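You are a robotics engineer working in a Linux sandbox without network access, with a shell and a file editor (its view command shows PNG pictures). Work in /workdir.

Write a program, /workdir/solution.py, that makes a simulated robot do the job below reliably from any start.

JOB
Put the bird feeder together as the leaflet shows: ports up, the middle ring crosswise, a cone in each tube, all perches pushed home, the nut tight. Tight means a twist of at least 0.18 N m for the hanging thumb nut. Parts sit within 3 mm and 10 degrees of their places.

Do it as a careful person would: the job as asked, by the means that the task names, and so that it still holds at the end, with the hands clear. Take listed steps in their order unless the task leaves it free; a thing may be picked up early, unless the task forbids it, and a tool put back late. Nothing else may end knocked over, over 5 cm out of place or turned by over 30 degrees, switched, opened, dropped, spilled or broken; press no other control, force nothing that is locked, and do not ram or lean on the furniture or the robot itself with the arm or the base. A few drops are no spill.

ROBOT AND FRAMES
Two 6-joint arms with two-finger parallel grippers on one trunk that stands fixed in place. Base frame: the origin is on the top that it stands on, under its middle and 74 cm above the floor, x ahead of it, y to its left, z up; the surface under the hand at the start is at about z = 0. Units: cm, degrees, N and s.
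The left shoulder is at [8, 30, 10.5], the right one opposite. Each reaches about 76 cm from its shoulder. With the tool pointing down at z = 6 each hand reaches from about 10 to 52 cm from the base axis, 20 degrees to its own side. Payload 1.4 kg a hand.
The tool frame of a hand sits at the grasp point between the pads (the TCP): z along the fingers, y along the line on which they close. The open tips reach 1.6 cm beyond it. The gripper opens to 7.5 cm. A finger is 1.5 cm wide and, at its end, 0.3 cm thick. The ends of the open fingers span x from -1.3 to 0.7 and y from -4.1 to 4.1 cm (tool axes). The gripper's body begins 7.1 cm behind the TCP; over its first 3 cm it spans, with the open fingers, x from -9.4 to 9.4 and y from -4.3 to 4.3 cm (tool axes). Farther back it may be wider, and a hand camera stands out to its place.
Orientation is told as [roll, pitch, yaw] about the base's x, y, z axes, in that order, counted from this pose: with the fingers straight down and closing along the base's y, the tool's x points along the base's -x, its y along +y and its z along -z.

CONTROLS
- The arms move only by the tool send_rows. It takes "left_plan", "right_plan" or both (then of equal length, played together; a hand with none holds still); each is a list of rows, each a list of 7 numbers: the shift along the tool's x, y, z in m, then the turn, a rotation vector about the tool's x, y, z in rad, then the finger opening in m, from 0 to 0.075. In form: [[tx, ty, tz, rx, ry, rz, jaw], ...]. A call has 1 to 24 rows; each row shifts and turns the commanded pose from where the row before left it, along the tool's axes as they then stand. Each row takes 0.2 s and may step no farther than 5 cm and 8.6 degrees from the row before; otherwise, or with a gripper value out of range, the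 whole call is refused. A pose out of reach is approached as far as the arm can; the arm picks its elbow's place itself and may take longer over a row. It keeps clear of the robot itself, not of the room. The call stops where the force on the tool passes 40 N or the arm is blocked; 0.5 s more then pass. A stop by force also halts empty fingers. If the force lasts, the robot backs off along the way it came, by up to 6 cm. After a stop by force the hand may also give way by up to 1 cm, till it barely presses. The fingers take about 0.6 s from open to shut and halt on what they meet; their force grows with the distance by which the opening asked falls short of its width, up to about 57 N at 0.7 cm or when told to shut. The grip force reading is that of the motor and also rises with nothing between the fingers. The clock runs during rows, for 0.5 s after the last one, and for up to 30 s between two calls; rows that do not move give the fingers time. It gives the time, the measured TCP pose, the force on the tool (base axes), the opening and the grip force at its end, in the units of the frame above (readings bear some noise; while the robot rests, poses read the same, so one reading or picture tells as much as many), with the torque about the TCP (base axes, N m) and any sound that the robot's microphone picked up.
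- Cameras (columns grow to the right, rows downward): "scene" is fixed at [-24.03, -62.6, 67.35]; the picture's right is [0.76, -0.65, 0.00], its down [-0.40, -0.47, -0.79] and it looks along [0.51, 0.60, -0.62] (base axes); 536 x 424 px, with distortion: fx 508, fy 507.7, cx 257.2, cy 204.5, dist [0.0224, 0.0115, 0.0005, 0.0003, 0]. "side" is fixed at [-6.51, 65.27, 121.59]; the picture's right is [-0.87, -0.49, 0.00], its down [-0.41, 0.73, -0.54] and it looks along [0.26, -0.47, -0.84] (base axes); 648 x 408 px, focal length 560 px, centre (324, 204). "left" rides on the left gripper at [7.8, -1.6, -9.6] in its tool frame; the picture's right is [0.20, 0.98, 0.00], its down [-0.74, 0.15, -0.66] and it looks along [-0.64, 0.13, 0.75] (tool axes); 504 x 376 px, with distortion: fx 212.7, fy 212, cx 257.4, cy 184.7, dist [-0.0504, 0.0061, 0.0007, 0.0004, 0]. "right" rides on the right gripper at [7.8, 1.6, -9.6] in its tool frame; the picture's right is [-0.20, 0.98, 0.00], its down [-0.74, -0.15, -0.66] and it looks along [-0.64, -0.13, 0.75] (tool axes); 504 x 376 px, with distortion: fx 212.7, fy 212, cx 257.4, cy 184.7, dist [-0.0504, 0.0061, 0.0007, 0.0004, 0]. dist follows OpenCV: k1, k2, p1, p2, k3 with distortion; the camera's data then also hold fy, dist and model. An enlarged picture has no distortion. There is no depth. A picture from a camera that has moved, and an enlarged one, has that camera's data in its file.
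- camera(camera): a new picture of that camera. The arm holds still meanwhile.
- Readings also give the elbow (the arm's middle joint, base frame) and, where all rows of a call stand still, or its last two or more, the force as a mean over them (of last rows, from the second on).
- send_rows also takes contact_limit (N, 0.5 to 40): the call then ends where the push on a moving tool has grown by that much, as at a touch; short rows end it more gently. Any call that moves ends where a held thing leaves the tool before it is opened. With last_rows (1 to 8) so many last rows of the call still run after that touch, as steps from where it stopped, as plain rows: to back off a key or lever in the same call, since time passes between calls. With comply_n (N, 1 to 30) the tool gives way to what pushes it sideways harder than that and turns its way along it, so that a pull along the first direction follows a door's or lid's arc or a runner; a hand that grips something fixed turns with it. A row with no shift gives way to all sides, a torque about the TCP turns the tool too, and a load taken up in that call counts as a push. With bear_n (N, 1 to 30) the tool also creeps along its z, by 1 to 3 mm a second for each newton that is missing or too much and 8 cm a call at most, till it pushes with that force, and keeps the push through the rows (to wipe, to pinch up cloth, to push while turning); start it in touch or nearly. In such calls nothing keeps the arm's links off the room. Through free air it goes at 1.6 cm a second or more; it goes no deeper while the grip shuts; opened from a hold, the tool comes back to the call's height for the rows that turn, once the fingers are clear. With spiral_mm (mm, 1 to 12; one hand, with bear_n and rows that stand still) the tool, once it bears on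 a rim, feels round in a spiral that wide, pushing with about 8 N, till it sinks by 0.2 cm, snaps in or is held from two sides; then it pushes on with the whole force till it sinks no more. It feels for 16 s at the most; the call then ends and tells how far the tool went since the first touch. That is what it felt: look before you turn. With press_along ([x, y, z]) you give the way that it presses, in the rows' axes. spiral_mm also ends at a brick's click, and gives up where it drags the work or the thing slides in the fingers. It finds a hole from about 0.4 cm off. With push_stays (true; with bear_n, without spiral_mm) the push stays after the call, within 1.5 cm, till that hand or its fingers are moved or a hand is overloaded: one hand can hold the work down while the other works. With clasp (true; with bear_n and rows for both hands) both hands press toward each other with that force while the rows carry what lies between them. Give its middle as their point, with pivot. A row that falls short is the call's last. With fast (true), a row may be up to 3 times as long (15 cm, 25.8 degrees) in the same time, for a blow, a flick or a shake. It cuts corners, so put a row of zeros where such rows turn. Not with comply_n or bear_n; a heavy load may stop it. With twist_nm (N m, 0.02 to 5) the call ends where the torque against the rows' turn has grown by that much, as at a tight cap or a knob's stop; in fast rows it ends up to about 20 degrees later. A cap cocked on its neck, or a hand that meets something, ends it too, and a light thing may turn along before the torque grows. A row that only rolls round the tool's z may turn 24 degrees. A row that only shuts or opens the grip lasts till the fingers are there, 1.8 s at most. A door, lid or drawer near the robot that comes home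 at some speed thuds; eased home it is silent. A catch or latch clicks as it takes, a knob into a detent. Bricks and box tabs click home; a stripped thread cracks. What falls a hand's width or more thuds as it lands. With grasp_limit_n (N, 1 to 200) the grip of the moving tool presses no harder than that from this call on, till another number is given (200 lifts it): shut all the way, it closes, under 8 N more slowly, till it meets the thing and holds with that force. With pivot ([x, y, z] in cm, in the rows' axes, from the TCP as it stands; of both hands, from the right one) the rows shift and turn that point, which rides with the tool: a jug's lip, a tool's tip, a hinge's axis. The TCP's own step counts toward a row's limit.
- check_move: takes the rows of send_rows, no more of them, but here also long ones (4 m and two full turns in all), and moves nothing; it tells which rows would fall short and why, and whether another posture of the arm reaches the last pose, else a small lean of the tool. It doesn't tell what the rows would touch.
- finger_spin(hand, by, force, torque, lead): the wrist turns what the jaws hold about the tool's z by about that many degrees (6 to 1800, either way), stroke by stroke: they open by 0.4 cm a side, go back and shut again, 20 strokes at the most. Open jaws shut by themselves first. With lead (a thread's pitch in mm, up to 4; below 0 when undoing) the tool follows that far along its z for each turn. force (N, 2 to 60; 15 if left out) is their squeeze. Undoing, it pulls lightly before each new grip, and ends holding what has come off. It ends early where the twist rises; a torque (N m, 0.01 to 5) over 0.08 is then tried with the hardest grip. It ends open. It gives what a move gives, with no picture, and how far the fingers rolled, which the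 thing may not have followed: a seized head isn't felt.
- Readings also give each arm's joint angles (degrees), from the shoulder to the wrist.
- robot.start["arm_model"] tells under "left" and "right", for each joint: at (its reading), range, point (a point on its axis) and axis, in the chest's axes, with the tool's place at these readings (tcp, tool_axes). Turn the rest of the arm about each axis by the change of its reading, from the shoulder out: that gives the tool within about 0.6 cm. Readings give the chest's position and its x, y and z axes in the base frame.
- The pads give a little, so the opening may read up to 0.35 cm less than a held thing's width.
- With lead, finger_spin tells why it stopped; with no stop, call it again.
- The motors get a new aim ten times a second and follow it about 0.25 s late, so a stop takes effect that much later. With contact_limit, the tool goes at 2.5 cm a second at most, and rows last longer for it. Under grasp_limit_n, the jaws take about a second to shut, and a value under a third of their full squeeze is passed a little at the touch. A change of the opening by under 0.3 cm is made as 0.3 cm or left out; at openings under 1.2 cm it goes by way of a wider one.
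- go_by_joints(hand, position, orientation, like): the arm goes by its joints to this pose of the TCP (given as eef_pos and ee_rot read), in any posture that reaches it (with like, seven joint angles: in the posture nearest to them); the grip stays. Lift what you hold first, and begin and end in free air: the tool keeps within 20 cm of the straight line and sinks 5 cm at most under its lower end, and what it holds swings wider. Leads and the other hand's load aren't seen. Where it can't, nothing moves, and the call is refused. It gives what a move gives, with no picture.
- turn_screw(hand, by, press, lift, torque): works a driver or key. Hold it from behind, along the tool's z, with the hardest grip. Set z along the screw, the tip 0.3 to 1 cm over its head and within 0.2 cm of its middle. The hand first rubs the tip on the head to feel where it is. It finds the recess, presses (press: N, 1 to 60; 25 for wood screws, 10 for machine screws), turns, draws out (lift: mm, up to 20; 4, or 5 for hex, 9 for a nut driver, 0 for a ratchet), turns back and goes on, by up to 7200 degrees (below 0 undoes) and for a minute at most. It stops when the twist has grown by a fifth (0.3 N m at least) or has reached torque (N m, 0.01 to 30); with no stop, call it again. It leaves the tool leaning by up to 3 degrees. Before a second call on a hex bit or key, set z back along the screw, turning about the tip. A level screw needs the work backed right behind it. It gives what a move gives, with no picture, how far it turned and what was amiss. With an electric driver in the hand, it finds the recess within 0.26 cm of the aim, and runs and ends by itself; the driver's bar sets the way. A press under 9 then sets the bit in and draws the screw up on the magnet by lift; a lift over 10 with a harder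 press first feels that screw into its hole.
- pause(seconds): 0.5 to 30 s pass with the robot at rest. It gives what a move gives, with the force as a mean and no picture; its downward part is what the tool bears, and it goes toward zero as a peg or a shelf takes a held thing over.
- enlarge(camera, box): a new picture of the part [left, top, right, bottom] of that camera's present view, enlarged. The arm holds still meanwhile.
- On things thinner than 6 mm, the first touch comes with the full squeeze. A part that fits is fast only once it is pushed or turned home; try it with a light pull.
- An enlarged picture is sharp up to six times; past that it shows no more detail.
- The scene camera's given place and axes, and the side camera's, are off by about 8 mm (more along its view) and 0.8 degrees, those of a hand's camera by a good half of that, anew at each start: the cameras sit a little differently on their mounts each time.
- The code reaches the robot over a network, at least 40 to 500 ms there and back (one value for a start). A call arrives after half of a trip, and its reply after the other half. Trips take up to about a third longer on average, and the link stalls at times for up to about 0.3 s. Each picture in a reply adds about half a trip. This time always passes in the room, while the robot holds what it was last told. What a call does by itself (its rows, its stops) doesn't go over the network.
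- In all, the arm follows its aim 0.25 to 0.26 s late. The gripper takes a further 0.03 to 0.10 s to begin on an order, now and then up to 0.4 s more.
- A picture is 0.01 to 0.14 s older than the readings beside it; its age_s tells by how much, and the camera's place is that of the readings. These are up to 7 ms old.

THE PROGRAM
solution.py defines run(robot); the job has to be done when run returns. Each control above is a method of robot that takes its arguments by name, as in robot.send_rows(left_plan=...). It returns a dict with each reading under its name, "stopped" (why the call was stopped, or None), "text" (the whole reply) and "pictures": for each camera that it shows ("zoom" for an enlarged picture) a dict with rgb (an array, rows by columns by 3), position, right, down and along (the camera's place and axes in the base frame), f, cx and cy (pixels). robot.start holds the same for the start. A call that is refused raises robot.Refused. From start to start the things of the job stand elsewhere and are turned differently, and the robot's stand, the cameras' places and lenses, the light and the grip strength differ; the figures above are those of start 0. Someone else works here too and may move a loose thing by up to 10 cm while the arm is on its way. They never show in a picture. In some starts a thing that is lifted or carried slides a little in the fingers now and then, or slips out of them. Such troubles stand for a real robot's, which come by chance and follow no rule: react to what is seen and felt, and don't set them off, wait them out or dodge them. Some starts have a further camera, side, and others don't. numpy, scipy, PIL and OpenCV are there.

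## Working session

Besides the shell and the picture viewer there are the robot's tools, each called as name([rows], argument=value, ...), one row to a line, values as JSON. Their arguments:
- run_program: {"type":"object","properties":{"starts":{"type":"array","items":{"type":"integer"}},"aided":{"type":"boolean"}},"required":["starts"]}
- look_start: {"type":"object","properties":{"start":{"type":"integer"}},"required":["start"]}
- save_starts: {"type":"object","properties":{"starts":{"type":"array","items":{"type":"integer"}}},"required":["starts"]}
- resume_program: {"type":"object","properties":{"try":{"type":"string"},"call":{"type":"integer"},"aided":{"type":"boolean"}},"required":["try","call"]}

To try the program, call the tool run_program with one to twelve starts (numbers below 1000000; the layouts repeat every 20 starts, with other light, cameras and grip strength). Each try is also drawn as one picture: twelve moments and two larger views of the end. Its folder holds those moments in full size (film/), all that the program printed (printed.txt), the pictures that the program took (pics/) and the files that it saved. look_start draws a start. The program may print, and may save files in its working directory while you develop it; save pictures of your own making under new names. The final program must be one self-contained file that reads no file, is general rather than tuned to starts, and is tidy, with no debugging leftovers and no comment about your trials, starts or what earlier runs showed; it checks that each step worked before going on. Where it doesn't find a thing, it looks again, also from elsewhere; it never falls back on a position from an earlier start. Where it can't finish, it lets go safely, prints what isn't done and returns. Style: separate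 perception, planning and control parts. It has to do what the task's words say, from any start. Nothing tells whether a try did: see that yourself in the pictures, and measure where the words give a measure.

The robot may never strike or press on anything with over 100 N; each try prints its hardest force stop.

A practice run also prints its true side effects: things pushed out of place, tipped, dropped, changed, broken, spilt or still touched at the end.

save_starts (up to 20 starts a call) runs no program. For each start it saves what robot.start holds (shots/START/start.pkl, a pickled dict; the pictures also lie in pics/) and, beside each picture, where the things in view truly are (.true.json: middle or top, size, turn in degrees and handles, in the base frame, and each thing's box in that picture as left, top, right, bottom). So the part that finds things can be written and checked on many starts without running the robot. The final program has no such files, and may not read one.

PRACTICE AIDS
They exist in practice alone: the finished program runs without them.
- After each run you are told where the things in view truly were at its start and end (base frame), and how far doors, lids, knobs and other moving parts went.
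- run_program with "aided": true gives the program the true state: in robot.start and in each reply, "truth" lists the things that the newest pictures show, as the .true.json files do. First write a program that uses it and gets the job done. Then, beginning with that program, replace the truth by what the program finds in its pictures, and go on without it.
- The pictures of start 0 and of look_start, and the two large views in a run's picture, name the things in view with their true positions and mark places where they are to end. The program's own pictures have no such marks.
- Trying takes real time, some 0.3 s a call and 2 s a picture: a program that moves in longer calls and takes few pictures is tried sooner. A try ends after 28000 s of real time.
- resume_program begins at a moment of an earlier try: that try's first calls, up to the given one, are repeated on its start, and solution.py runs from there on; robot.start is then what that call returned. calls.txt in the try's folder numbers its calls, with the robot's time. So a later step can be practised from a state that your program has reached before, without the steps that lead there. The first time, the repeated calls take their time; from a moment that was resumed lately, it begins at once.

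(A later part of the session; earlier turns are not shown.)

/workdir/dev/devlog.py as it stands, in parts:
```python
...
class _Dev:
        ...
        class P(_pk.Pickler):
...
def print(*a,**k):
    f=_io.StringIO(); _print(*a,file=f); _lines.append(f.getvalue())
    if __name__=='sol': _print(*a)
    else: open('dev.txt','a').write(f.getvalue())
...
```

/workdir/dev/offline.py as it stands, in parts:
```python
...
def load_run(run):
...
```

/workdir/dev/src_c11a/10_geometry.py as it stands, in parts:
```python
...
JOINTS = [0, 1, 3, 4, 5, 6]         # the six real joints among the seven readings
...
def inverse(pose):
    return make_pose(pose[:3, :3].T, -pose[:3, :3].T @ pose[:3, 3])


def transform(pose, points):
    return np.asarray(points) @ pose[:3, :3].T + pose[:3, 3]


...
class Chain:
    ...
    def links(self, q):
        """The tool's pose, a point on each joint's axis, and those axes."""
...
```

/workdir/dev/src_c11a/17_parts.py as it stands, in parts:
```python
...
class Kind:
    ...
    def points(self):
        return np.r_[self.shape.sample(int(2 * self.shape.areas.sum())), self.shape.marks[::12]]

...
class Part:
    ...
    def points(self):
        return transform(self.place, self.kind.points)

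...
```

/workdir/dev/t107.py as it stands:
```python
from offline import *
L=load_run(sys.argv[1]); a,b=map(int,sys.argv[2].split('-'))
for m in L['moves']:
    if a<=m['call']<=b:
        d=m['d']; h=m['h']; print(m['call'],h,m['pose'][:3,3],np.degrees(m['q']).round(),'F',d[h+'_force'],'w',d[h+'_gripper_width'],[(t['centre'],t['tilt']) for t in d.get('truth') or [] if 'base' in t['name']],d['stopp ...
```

```bash
cd /workdir/dev; cat > t108.py <<'E'
from offline import *
R=[]
for f in sorted(glob.glob('/workdir/runs/030_start*')):
    L=load_run(f)
    for m in L['moves']:
        if m['call']<160: continue
        ch=L['arms'][m['h']].motors; q=np.radians(m['d'][m['h']+'_joint angles'])[JOINTS]; T,P,A=ch.links(q)
        c=transform(T@inverse(ch.tool),ch.points[3]-(ch.points[3][2]-ch.points[4][2])*Z)-P[0]; fw=np.cross(A[1],Z)*np.sign(ch.axes[1]@Y)
        R.append((c@fw,np.degrees(np.abs(m['q']-m['q_goal']).max()),m['d'][m['h']+'_gripper_width']<7))
        if 'blocked' in m['d']['text'] or 'out of reach' in m['d']['text']: print(f[-3:],m['call'],R[-1])
R=np.array(R,float)
for a,b in zip([-9,-2,0,1,2,3,4,5,6,8,10],[-2,0,1,2,3,4,5,6,8,10,99]):
    s=R[(R[:,0]>=a)&(R[:,0]<b)]
    if len(s): print(a,b,len(s),int(s[:,2].sum()),np.percentile(s[:,1],[50,90,100]))
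E
python3 t108.py; python3 t107.py 030_start113 198-206
```

```text
107 960 (np.float64(11.72576144790982), np.float64(0.0), False)
118 1867 (np.float64(47.80450937241676), np.float64(0.0), False)
121 1635 (np.float64(-0.23119637718604472), np.float64(0.0), False)
-9 -2 1 0 [3.59 3.59 3.59]
-2 0 7 1 [2.47 7.34 8.51]
0 1 3 0 [ 7.73 11.61 12.59]
1 2 5 1 [1.93 2.9  3.41]
2 3 4 0 [1.98 5.47 6.88]
3 4 5 0 [0.82 1.63 1.85]
4 5 15 2 [0.91 2.7  3.85]
5 6 15 2 [0.89 1.79 2.09]
6 8 81 21 [0.58 1.39 2.6 ]
8 10 96 21 [0.53 1.26 2.95]
10 99 16833 7807 [ 0.39  0.81 17.35]
198 right [20.35 -3.85  3.16] [ 66.  27.  95.  68.  93. -21.] F [0.6, 0.8, 1.2] w 0.68 [([31.0, 22.0, 12.4], 0)] None
199 right [20.38 -3.98  7.59] [ 66.  25.  88.  77.  93. -21.] F [0.4, 0.5, -2.5] w 0.68 [([31.0, 22.0, 12.4], 0)] None
201 left [32.32 60.18  6.7 ] [-52.  38.  67.  76.  90.  37.] F [3.2, 2.9, -0.2] w 5.62 [([31.0, 22.0, 12.4], 0)] None
203 right [29.03  4.37 13.54] [ 61.  24.  74.  64.  94. -31.] F [-2.3, -2.8, -2.3] w 0.68 [([31.0, 22.0, 12.4], 0)] None
205 right [37.51  8.75 25.26] [ 56.  21.  62.  50.  95. -41.] F [-0.4, -1.6, -3.2] w 0.68 [([31.0, 22.0, 12.4], 0)] None
206 left [32.62 58.96  6.67] [-53.  27.  84.  69.  90.  93.] F [-2.9, -4.3, -1.9] w 5.59 [([31.0, 22.0, 12.4], 0)] None
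```

```bash
cd /workdir/dev; python3 - <<'E'
from offline import *
ch=load_run('034')['arms']['left'].motors
print(transform(inverse(ch.tool),ch.points[3]-(ch.points[3][2]-ch.points[4][2])*Z), transform(inverse(ch.tool),ch.points[3:]))
E
grep -v 'relate\|climb lookout' ../runs/030_start118/dev.txt | sed -n '/!! 1647/,$p' | grep -v 'lying\|TRUE' | cut -c1-170 | head -70
```

```text
[ -4.41   0.   -16.63] [[ -4.41   0.   -24.03]
 [ -8.36   0.01 -16.63]
 [ -4.4    0.01 -13.1 ]]
!! 1647 the nut and the rod aren't to be seen together
== call 1647 trouble t=2372 real 5047
   [1652] right heard: thud | stopped in row 8 (right hand): the held thing left the tool; the commanded pose is now the measured one
!! 1653 the right arm was stopped: stopped in row 8 (right hand): the held thing left the tool; the commanded pose is now the measured one
== call 1653 trouble t=2383 real 5067
   stack [-0.04  0.31 -0.24  0.    0.46 -0.2 ] 0.39
   yaw [27.58 -3.64 -0.24] 0.39 []
   stack [-0.67  0.32 -0.34 -0.26  0.04 -0.08] 0.37
   stack [ 0.08  0.22 -0.26  0.13  0.19 -0.02] 0.56
   seated [-0.12  0.13  0.12] [-7.12 -0.35] 0 [0.18 0.48]
   stack [-0.31  0.25 -0.29  0.23 -0.16  0.13] 0.40
   stack [ 0.17 -0.45 -0.6  -0.01  0.07  0.2 ] 0.56
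   stack [ 0.02  0.39 -0.24  0.15  0.15  0.08] 0.56
   stack [ 0.31  0.57 -0.05  0.35 -0.16 -0.1 ] 0.56
   seated [-0.18  0.04  0.12] [18.32  0.98] 0 [0.16 0.52]
  seek nut 0.73/0.69(14.5 -18.5 0.46) 0.38/0.12(35.8 56.7 0.64) 0.22/0.00(31.2 69.9 1.23)
   lost []
   resting [('up', 0.81, 0.57), ('up', 0.55, 0.35)]
   ways 153 0.99 right 54
   handiest left 0.18 -54
   fetch left 0.2
   climb sidestep [1.69 1.53 1.58 1.62] [-0.  0. -0. -0. -0.  0.]
   climb sidestep [1.83 1.78 1.78 1.93] [ 0.  0. -0. -0.  0.  0.]
   [1867] left left hand out of reach, approached as far as the arm can: row 3 (row 3: the arm would meet the other arm; short by 0.5 cm and 0.0 degrees)
!! 1867 the left arm was stopped: out of reach
== call 1867 trouble t=2657 real 5394
   stack [ 0.06  0.01 -0.22  0.12  0.09  0.15] 0.48
   yaw [27.64 -3.63 -0.22] 0.48 []
   resting [('up', 0.52, 0.45), ('up', 0.37, 0.45)]
   ways 152 0.99 left -60
   handiest left 0.31 -60
   climb sidestep [1.6  1.51 1.48 1.53] [-0. -0. -0. -0.  0. -0.]
   climb sidestep [1.96 1.91 1.94 1.87] [-0. -0. -0. -0.  0. -0.]
   held nut [-0.04 -0.05  0.04 -0.4   0.22 -0.19] 0.72/0.46 2.67
   climb sidestep [1.89 1.8  1.79 1.83] [-0. -0. -0.  0.  0.  0.]
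   stack [-0.14  0.27 -0.18  0.27  0.14 -0.11] 0.59
   held nut [ 0.14 -0.    0.08  0.    0.01 -0.41] 0.79/0.47 2.65
   palm -2.02
   rel [-0.34  0.49 26.3 ] [ 0.34 -0.4 ]
   rel [-0.03  0.07 25.28] [ 0.02 -0.23]
   rel [ 0.01 -0.01 24.2 ] [-0.07  0.39]
   stroke 1975 False [ 0.04 -0.04 -0.07] [-3.6  2.7  1.9] [-0.16 -0.04  0.09] [([26.4, -3.5, 12.4], -91.0, 0)]
   stack [-0.03  0.03 -0.28  0.2   0.22 -0.01] 0.58
   stack [ 0.3  -0.84 -0.6   0.13  0.06 -0.04] 0.47
   stack [-0.03  0.08 -0.28  0.13  0.06  0.06] 0.57
   seated [0.02 0.02 0.18] [0.45 0.19] 0 [0.52 0.53]
== call 1985 step14 t=2824 real 5696
   strokes left 68 3 -117
   climb sidestep [1.92 1.89 1.8  1.8 ] [-0.  0. -0.  0.  0. -0.]
   stack [ 0.06 -0.22 -0.12  0.12  0.1  -0.07] 0.53
   nut [27.74 -4.05 23.46] [ 0.45 -0.54] 0.75 0.51 gap 0.84
   stroke 2006 False [ 0.03  0.1  -0.14] [-4.1  2.3  2.5] [-0.01 -0.04  0.06] [([26.4, -3.5, 12.4], -91.0, 0)]
   nut [27.76 -4.   23.44] [ 1.01 -0.23] 0.73 0.53 gap 0.80
   stroke 2018 False [ 0.08  0.04 -0.11] [-4.2  1.1  2. ] [ 0.02 -0.01  0.05] [([26.4, -3.5, 12.4], -91.0, 0)]
   nut [27.73 -4.02 23.4 ] [ 0.46 -0.64] 0.75 0.53 gap 0.78
   stroke 2030 False [ 0.14  0.12 -0.11] [-4.9  0.6  2.1] [ 0.03 -0.08  0.03] [([26.4, -3.5, 12.4], -91.0, 0)]
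   nut [27.7  -4.05 23.36] [ 0.63 -0.54] 0.74 0.52 gap 0.74
   stroke 2042 False [ 0.15  0.13 -0.18] [-4.4  1.3  1. ] [-0.11  0.01  0.02] [([26.4, -3.5, 12.4], -91.0, 0)]
   nut [27.75 -4.04 23.36] [ 0.27 -0.51] 0.77 0.54 gap 0.72
   stroke 2056 False [ 0.05  0.01 -0.15] [-5.   1.7  2.2] [-0.03 -0.04  0.1 ] [([26.4, -3.5, 12.4], -91.0, 0)]
== call 2059 stroke4 t=2948 real 6014
   nut [27.78 -4.04 23.29] [ 0.36 -0.21] 0.71 0.55 gap 0.69
   stroke 2068 False [ 0.11  0.05 -0.17] [-5.5 -0.3  1.3] [-0.09  0.01  0.07] [([26.4, -3.5, 12.4], -91.0, 0)]
   nut [27.82 -4.02 23.29] [ 0.63 -0.17] 0.71 0.53 gap 0.66
   stroke 2082 False [ 0.03  0.03 -0.14] [-5.2  1.   1.9] [-0.02 -0.05  0.06] [([26.4, -3.5, 12.4], -91.0, 0)]
   nut [27.83 -4.   23.24] [ 0.42 -0.14] 0.71 0.54 gap 0.62
   stroke 2094 False [ 0.06  0.04 -0.09] [ 1.8 -3.8  4.7] [0.1  0.1  0.05] [([26.4, -3.5, 12.4], -91.0, 0)]
   nut [27.83 -4.01 23.21] [ 0.59 -0.06] 0.7 0.5 gap 0.59
   stroke 2107 False [-0.03  0.02 -0.07] [-4.2  0.8  2.2] [ 0.06 -0.01  0.07] [([26.4, -3.5, 12.4], -91.0, 0)]
   nut [27.8  -4.   23.17] [0.73 0.17] 0.69 0.53 gap 0.56
```

```bash
cd /workdir && wc -l src/*.py && cat dev/build.sh && cat dev/main.py
```

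```text
    18 src/00_head.py
   170 src/10_geometry.py
    93 src/15_shapes.py
   292 src/17_parts.py
   215 src/20_camera.py
   147 src/30_fit.py
   378 src/40_find.py
   169 src/50_space.py
   319 src/55_plan.py
   282 src/60_arm.py
   342 src/70_work.py
   432 src/80_job.py
  2857 total
#!/bin/bash
# build.sh [experiment.py]: development build with logging
cd /workdir; cat src/*.py dev/devlog.py $@ > solution.py; python3 -m py_compile solution.py; date

def main(robot):
    global ATTEMPTS
    b=DEV.restore(robot); again=b is not None and getattr(b,'label','').startswith('trouble')
    if b is None: b=Assembly(robot); b.step=0
    steps=[(b.survey,),(b.square_up,)]+[(b.mount,*s) for s in LEAFLET]+[(b.tighten,)]
    if again and b.surveyed: b.persist(lambda:(b.free_hands(),b.square_up()))
    try:
        while b.step<min(len(steps),globals().get('LAST',99)):
            ATTEMPTS=3 if b.step==14 else 6
            b.persist(*steps[b.step]); b.step+=1; DEV.check(b,'step%d'%b.step)
    except Trouble as t: print('!! GAVE UP',t)
    b.withdraw(); print('END step',b.step)
```

```bash
cd /workdir && cat src/70_work.py
```

```text
# ======================================================================================
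# Control: looking round and handling things
# ======================================================================================

class Bench:
    """The two arms, what they know of the room, and the ways in which they keep that up to date."""

    def __init__(self, robot):
        self.robot = robot
        self.arms = left, right = Arm(robot, "left"), Arm(robot, "right")
        left.partner, right.partner = right, left
        self.fixed = {name: View(picture) for name, picture in robot.start["pictures"].items()
                      if name in ("scene", "side")}
        self.watching = {}              # those of them that are aligned with the hands' reckoning
        self.scene = None
        self.surveyed = False
        self.unfound = Counter()        # the lost parts that have been searched for in vain
        DEV.arms = self.arms  # DEV

    def make_way(self, arm, postures):
        """Takes the other arm aside if it is near any of these postures."""
        other = arm.partner
        if any(q is None for q in postures):
            raise Trouble(f"no fitting posture for the {arm.name} arm")
        if min(arms_gap(arm, q, other.q) for q in postures) < 2.5:
            self.go(other, sidestep(Space(other, self.scene, partner=[arm.q, *postures])), polite=False)

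    def go(self, arm, q, polite=True):
        """Takes the arm to a posture through free air."""
        if q is None:
            raise Trouble(f"no fitting posture for the {arm.name} arm")
        if polite:
            self.make_way(arm, [q])
        arm.anchor()
        space = Space(arm, self.scene)
        way = space.route(arm.q_goal, q, 2.5) or space.route(arm.q_goal, q, 1.2)
        if way is None:
            raise Trouble(f"no free way for the {arm.name} arm")
        self.follow(arm, way)
        arm.trim()

    def follow(self, arm, way):
        """Goes through the waypoints, with an eye on the base where they lead near it."""
        rod = balls(transform(self.scene.base.place, np.linspace(0 * Z, ROD_TOP * Z, 8)), 0)
        for goal in way:
            start = arm.q_goal
            for end in np.linspace(start, goal, int(travel(start, goal) / 22) + 2)[1:]:
                hands = np.concatenate([Body(arm, mid).hand for mid in np.linspace(arm.q_goal, end, 3)])
                if gap_between(hands, rod) < (10 if arm.calibrated else 13) and travel(start, goal) > 1:
                    self.check_base()
                arm.sweep([end], rest=0)

    def check_base(self):
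        """Makes sure that the base still stands where it did, if any camera can see it."""
        base = self.scene.base
        points = base.points[::40]
        bodies = {arm: Body(arm, arm.q, arm.width).all for arm in self.arms}
        options = []
        riding = {arm: arm.prospect(arm.place, arm.width) for arm in self.arms if arm.calibrated}
        for camera, view in {**self.watching, **riding}.items():
            spheres = np.concatenate([body for arm, body in bodies.items() if arm is not camera]
                                     + [balls(part.points[::4], 0.6) for part in self.scene.parts if part.carrier])
            seen = unhidden(points, view, view.blinds) & ~screened(points, view.eye, spheres)
            options.append((seen.mean() + 0.15 * (camera in self.arms), camera))
        share, camera = max(options, key=lambda option: option[0])
        if share > 0.5:
            pose = base_shift(base, camera.look() if camera in self.arms else self.look_from(camera, self.round_base()))
            if pose is not None:
                base.pose = pose
                raise Trouble("the base has been moved")
        else: DEV.notes.append(("shift", DEV.calls, "none", 0, 0, np.zeros(3)))  # DEV

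    def look_from(self, name, points=None):
        """A picture of a fixed camera, enlarged to frame the points if there are any."""
        view = take_picture(self.robot, name, None if points is None else self.fixed[name].frame(points))
        view.pose = self.fixed[name].pose
        DEV.view(None, view, DEV.last)  # DEV
        return view

    def align_cameras(self):
        """Shifts the fixed cameras so that they show the base where it is reckoned to be."""
        base, self.watching = self.scene.base, {}
        for name, camera in self.fixed.items():
            score, pose = match_base(base, self.look_from(name, self.round_base()), 8, 0.25)
            print("   align", name, round(score, 2), pose[:3, 3] - base.place[:3, 3])  # DEV
            if score > 0.25:
                camera.move(base.place @ inverse(pose))
                self.watching[name] = camera

    def round_base(self):
        """Points of the room within which the base may be moved."""
        return np.concatenate([self.scene.base.points[::40] + offset for offset in lattice(X, Y, 8, 8)])

    def look_round(self, postures):
        """Views from those of each arm's postures that it can get to."""
        views = []
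        for arm, wanted in postures.items():
            for q in tour(arm.q, wanted) + [arm.home]:
                space = Space(arm, self.scene)
                way = space.route(arm.q_goal, q, 3.5) if space.clearance(q) > 1 else None
                if way:
                    self.follow(arm, way)
                    play({arm: []}, 1)
                    views.append(arm.look())
        return views

    def table_points(self, arm):
        """Points of the table on this arm's side of the base."""
        points = TABLE[::12, ::12].reshape(-1, 3) + Z
        aside = (points[:, 1] - self.scene.base.place[1, 3]) * np.sign(arm.foot[1])
        return points[(aside > -8) & (aside < 52) & (points[:, 0] > 12) & (points[:, 0] < 52)
                      & (norm(points - arm.foot, axis=1) < 56)]

    def spot_base(self):
        """Roughly where the base stands. If need be the hands turn on the spot to look for it."""
        for angle in (0, 35, -70):
            for arm in self.arms:
                arm.swing(arm.goal[:3, 3], angle)
            views = [self.look_from(name) for name in self.fixed]
            for arm in self.arms:
                views.append(arm.look())
                arm.lens.free = views[-1].free
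            if (dish := spot_dish(views)) is not None:
                return dish
        raise Trouble("the base is nowhere to be seen")

    def survey(self):
        """Looks all over the table, calibrates the arms by it, and finds what stands there."""
        scene = self.scene = self.scene or Scene(self.arms, Part(BASE, shift(self.spot_base())))
        dish = scene.base.place[:3, 3]
        self.align_cameras()
        front = max(arm.motors.forward(arm.home)[0, 3] for arm in self.arms) + 13
        wall = (front, 0, 15) + lattice(Y, Z / 4, 70, 2)
        scene.fixtures = np.r_[wall, (35, 0, 3.5) + lattice(X / 3, Y, 70, 2),
                               dish + Shape(lathe([(7, 0), (7, ROD_TOP), (0, ROD_TOP)])).sample(600)]
        rod = dish + np.outer((10, 18, 25), Z)
        spaces = [Space(arm, scene) for arm in self.arms]
        views = self.look_round({space.arm: survey_postures(space, self.table_points(space.arm), 12)
                                 + survey_postures(space, rod, 3, (40, 65)) for space in spaces})
        self.check_base()
        pairs = match_views(views)
        for arm, calibration in zip(self.arms, calibrate_arms(self.arms, views, pairs)):
            arm.adopt(*calibration)
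        self.reframe(np.eye(4), views)
        leaning = find_base(views, 2)
        scene.base.pose = shift(leaning[:3, 3] * (1, 1, 0))
        self.reframe(scene.base.pose @ turn(Z, heading(leaning[:3, 0])) @ inverse(leaning), views)
        board = find_leaflet(triangulate(views, pairs))
        scene.leaflet = wall if board is None else board
        self.take_stock(views)
        self.align_cameras()
        self.surveyed = True

    def reframe(self, change, views):
        for arm in self.arms:
            arm.chain.move(change)
            for view in views:
                if view.hand == arm.name:
                    arm.locate(view)

    def take_stock(self, views):
        """Finds the trays, makes sure of the known parts, and seeks the others."""
        scene = self.scene
        scene.trays = max(find_trays(views), scene.trays, key=len)
        for part in scene.parts[1:]:
            guess = find_lying(part, best_views(views, part.middle, 5))
            part.pose = guess.pose
            if guess.support < part.kind.proof:
                scene.lose(part)
        for anyhow, kind in itertools.product((False, True), dict.fromkeys(KIT)):
            for guess in seek(kind, anyhow, views, scene) if scene.lost[kind] else ():
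                scene.parts.append(identify(kind, guess.pose, views))
        change = np.eye(4) if self.surveyed else table_tilt(scene)
        self.reframe(change, views)
        for part in scene.parts:
            part.pose = scene.rested(part.kind, change @ part.pose)
        scene.note_fixtures()
        self.unfound = scene.lost
        print("   lost", [kind.name for kind in scene.lost.elements()])  # DEV

    def search(self):
        """Looks all over the table again, and stands up any ring that has tumbled."""
        known = [part for part in self.scene.parts if not part.tumbled]
        for arm in self.arms:
            self.go(arm, arm.home)
        self.take_stock(self.look_round({arm: survey_postures(Space(arm, self.scene), self.table_points(arm), 12)
                                         for arm in self.arms}))
        for ring in [part for part in self.scene.parts if part.kind in RINGS and part not in known]:
            for turns_left in (3, 2, 1, 0):
                if self.inspect_ring(ring) and ring.tumbled and turns_left and from_above(self.scene, [ring], self.arms)[0]:
                    self.put(self.fetch([ring], self.arms), spare_place(self.scene, ring))
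                else:
                    break

    def square_up(self):
        """Finds the base's place, and how its square rod is turned, from several sides."""
        base, whole, tops = self.scene.base, [], []
        for arm, aside in itertools.product(self.arms, (-20, 15)):
            marks = transform(base.place, np.outer((0, 12, ROD_TOP), Z))
            wanted = direction(heading(arm.foot - marks[0]) + aside)
            q = lookout(Space(arm, self.scene), marks, (24, 32),
                        lambda eye: 1 - angle_between((eye - marks[0]) * (1, 1, 0), wanted) / 60)
            if q is not None:
                self.go(arm, q)
                self.check_base()
                whole.append(arm.look(base.surroundings(2)))
                tops.append(arm.look(transform(base.place, np.outer((14, 26), Z))))
        if len(whole) < 2:
            raise Trouble("the base can't be seen from two sides")
        guess = find_stack(base, whole, 3, 90)
        if guess.support < BASE.proof:
            raise Trouble("the base isn't where it was")
        rods = [Guess(BASE.shape, guess.pose @ turn(Z, yaw), doubt(0.1, [0.3, 0.3, 8]))
                for yaw in range(-45, 45, 15) if base.kind is BASE]
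        for rod in rods:
            fit([rod], tops, 0.12)
        print("   yaw", guess.pose[:3, 3], round(guess.support, 2), [(round(heading(g.pose[:3, 0])), round(float(g.support), 2)) for g in rods])  # DEV
        best = max(rods, key=lambda rod: rod.support, default=guess)
        base.pose = shift(guess.pose[:3, 3] * (1, 1, 0)) @ turn(Z, heading(best.pose[:3, 0]))

    def views_of(self, arm, points, distances, liking, count=1):
        """Enlarged pictures of the points from up to so many different sides."""
        middle, views = points.mean(0), []

        def novelty(eye):
            return liking(eye) * (min([40] + [angle_between(eye - middle, view.eye - middle) for view in views]) / 40) ** 2

        for _ in range(count):
            q = lookout(Space(arm, self.scene), points, distances, novelty)
            if q is not None:
                self.go(arm, q)
                views.append(arm.look((points[:, None] + cube(2, 2)).reshape(-1, 3)))
        return views

    def views_over(self, points):
        """Close views from above of points on the table."""
        middle = points.mean(0)
        for arm in sorted(self.arms, key=lambda arm: norm(arm.foot - middle)):
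            if views := self.views_of(arm, points, (17, 30), lambda eye: unit(eye - middle)[2], 2):
                return views
        raise Trouble("no hand can look at a part from above")

    def inspect_nut(self, nut):
        """Takes a close look at how the nut lies."""
        views = self.views_over(nut.middle + lattice(X, Y, 2, 2))
        guess = find_loose_nut(self.scene.under(nut.middle), views)
        if guess.support < NUT.proof:
            self.scene.lose(nut)
            raise Trouble("the nut isn't where it was")
        nut.pose = guess.pose

    def inspect_ring(self, ring):
        """Takes a close look at how a ring lies and which perches it has; tells whether it is there."""
        views = self.views_over(transform(ring.place, np.linspace((-7, 0, 2), (7, 0, 2), 5)))
        guess = find_ring(self.scene.under(ring.middle), views)
        if guess.support < RING.proof + 0.05:
            self.scene.lose(ring)
            return False
        seen = identify(RING, guess.pose, views)
        ring.kind, ring.pose = seen.kind, self.scene.rested(seen.kind, seen.pose)
        return True

    def see_lying(self, arm, part):
        """Corrects the place of a part that lies before the arm's camera."""
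        guess = find_lying(part, [arm.look(part.surroundings(1.8))])
        if guess.support < part.kind.proof:
            self.scene.lose(part)
            raise Trouble(f"the {part.kind.name} isn't where it was")
        part.place = guess.pose

    def see_held(self, part):
        """Corrects the place of a part in the fingers."""
        guess = find_held(part, part.carrier.look(part.surroundings(0.8)))
        if guess.support < part.kind.proof or not part.carrier.grips(part):
            raise Trouble(f"the {part.kind.name} doesn't sit in the fingers")
        part.place = guess.pose

    def grasp(self, arm, part):
        arm.set_jaw(0, grasp_limit_n=part.kind.squeeze)
        if part.kind is PERCH and arm.width > PERCH.width + 0.16:      # its fork is caught too
            print("   width", arm.width)  # DEV
            arm.set_jaw(opening_for(PERCH))
            arm.line(shift(0.2 * Z) @ arm.goal @ shift(0.2 * X))
            arm.set_jaw(0)
        if not arm.grips(part):
            print("   width", arm.width)  # DEV
            if arm.width < 0.3:
                self.scene.lose(part)
            arm.set_jaw(opening_for(part.kind))
            raise Trouble(f"the fingers missed the {part.kind.name}")
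        part.origin, part.taken_by, part.carrier = part.place, arm.place, arm
        part.reset_in_hand()

    def take(self, arm, part, tool):
        """Picks a part up with the hand in that pose."""
        grasp = inverse(part.place) @ tool
        arm.set_jaw(viewing_opening(part.kind))
        self.make_way(arm, [arm.chain.reach(HOVER @ tool), arm.chain.reach(tool)])
        self.go(arm, arm.chain.reach(HOVER @ tool))
        self.see_lying(arm, part)
        tool = part.place @ grasp
        arm.jaw = opening_for(part.kind)
        arm.line(HOVER @ tool, rest=1)
        with arm.backing_out():
            arm.settle(tool, 0.12)
            self.grasp(arm, part)
            arm.line(HOVER @ tool, rest=1)
        self.see_held(part)

    def fetch(self, parts, arms):
        """Takes the handiest of these parts from above."""
        ease, arm, part, tool = from_above(self.scene, parts, arms)
        if not ease:
            for part in parts:
                self.scene.lose(part)
            raise Trouble("no part that is needed next can be grasped")
        print("   fetch", arm.name, round(ease, 2))  # DEV
        self.take(arm, part, tool)
        return part

    def let_go(self, part, way_out):
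        """Opens the fingers and takes the hand off by that shift."""
        arm = part.carrier
        part.pose, part.carrier = part.place, None
        arm.set_jaw(opening_for(part.kind))
        arm.line(way_out @ arm.goal)
        arm.jaw = OPEN

    def put(self, part, place):
        """Sets a held part down."""
        arm, tool = part.carrier, place @ inverse(part.pose)
        self.make_way(arm, [arm.chain.reach(HOVER @ tool), arm.chain.reach(tool)])
        self.go(arm, arm.chain.reach(HOVER @ tool))
        with suppress(Trouble):
            self.see_held(part)
            if Space(arm, self.scene, without=[part]).comfort(shift(0.5 * Z) @ place @ inverse(part.pose)):
                tool = place @ inverse(part.pose)
        arm.touch_down(tool)
        self.let_go(part, HOVER)
        part.pose = place
```

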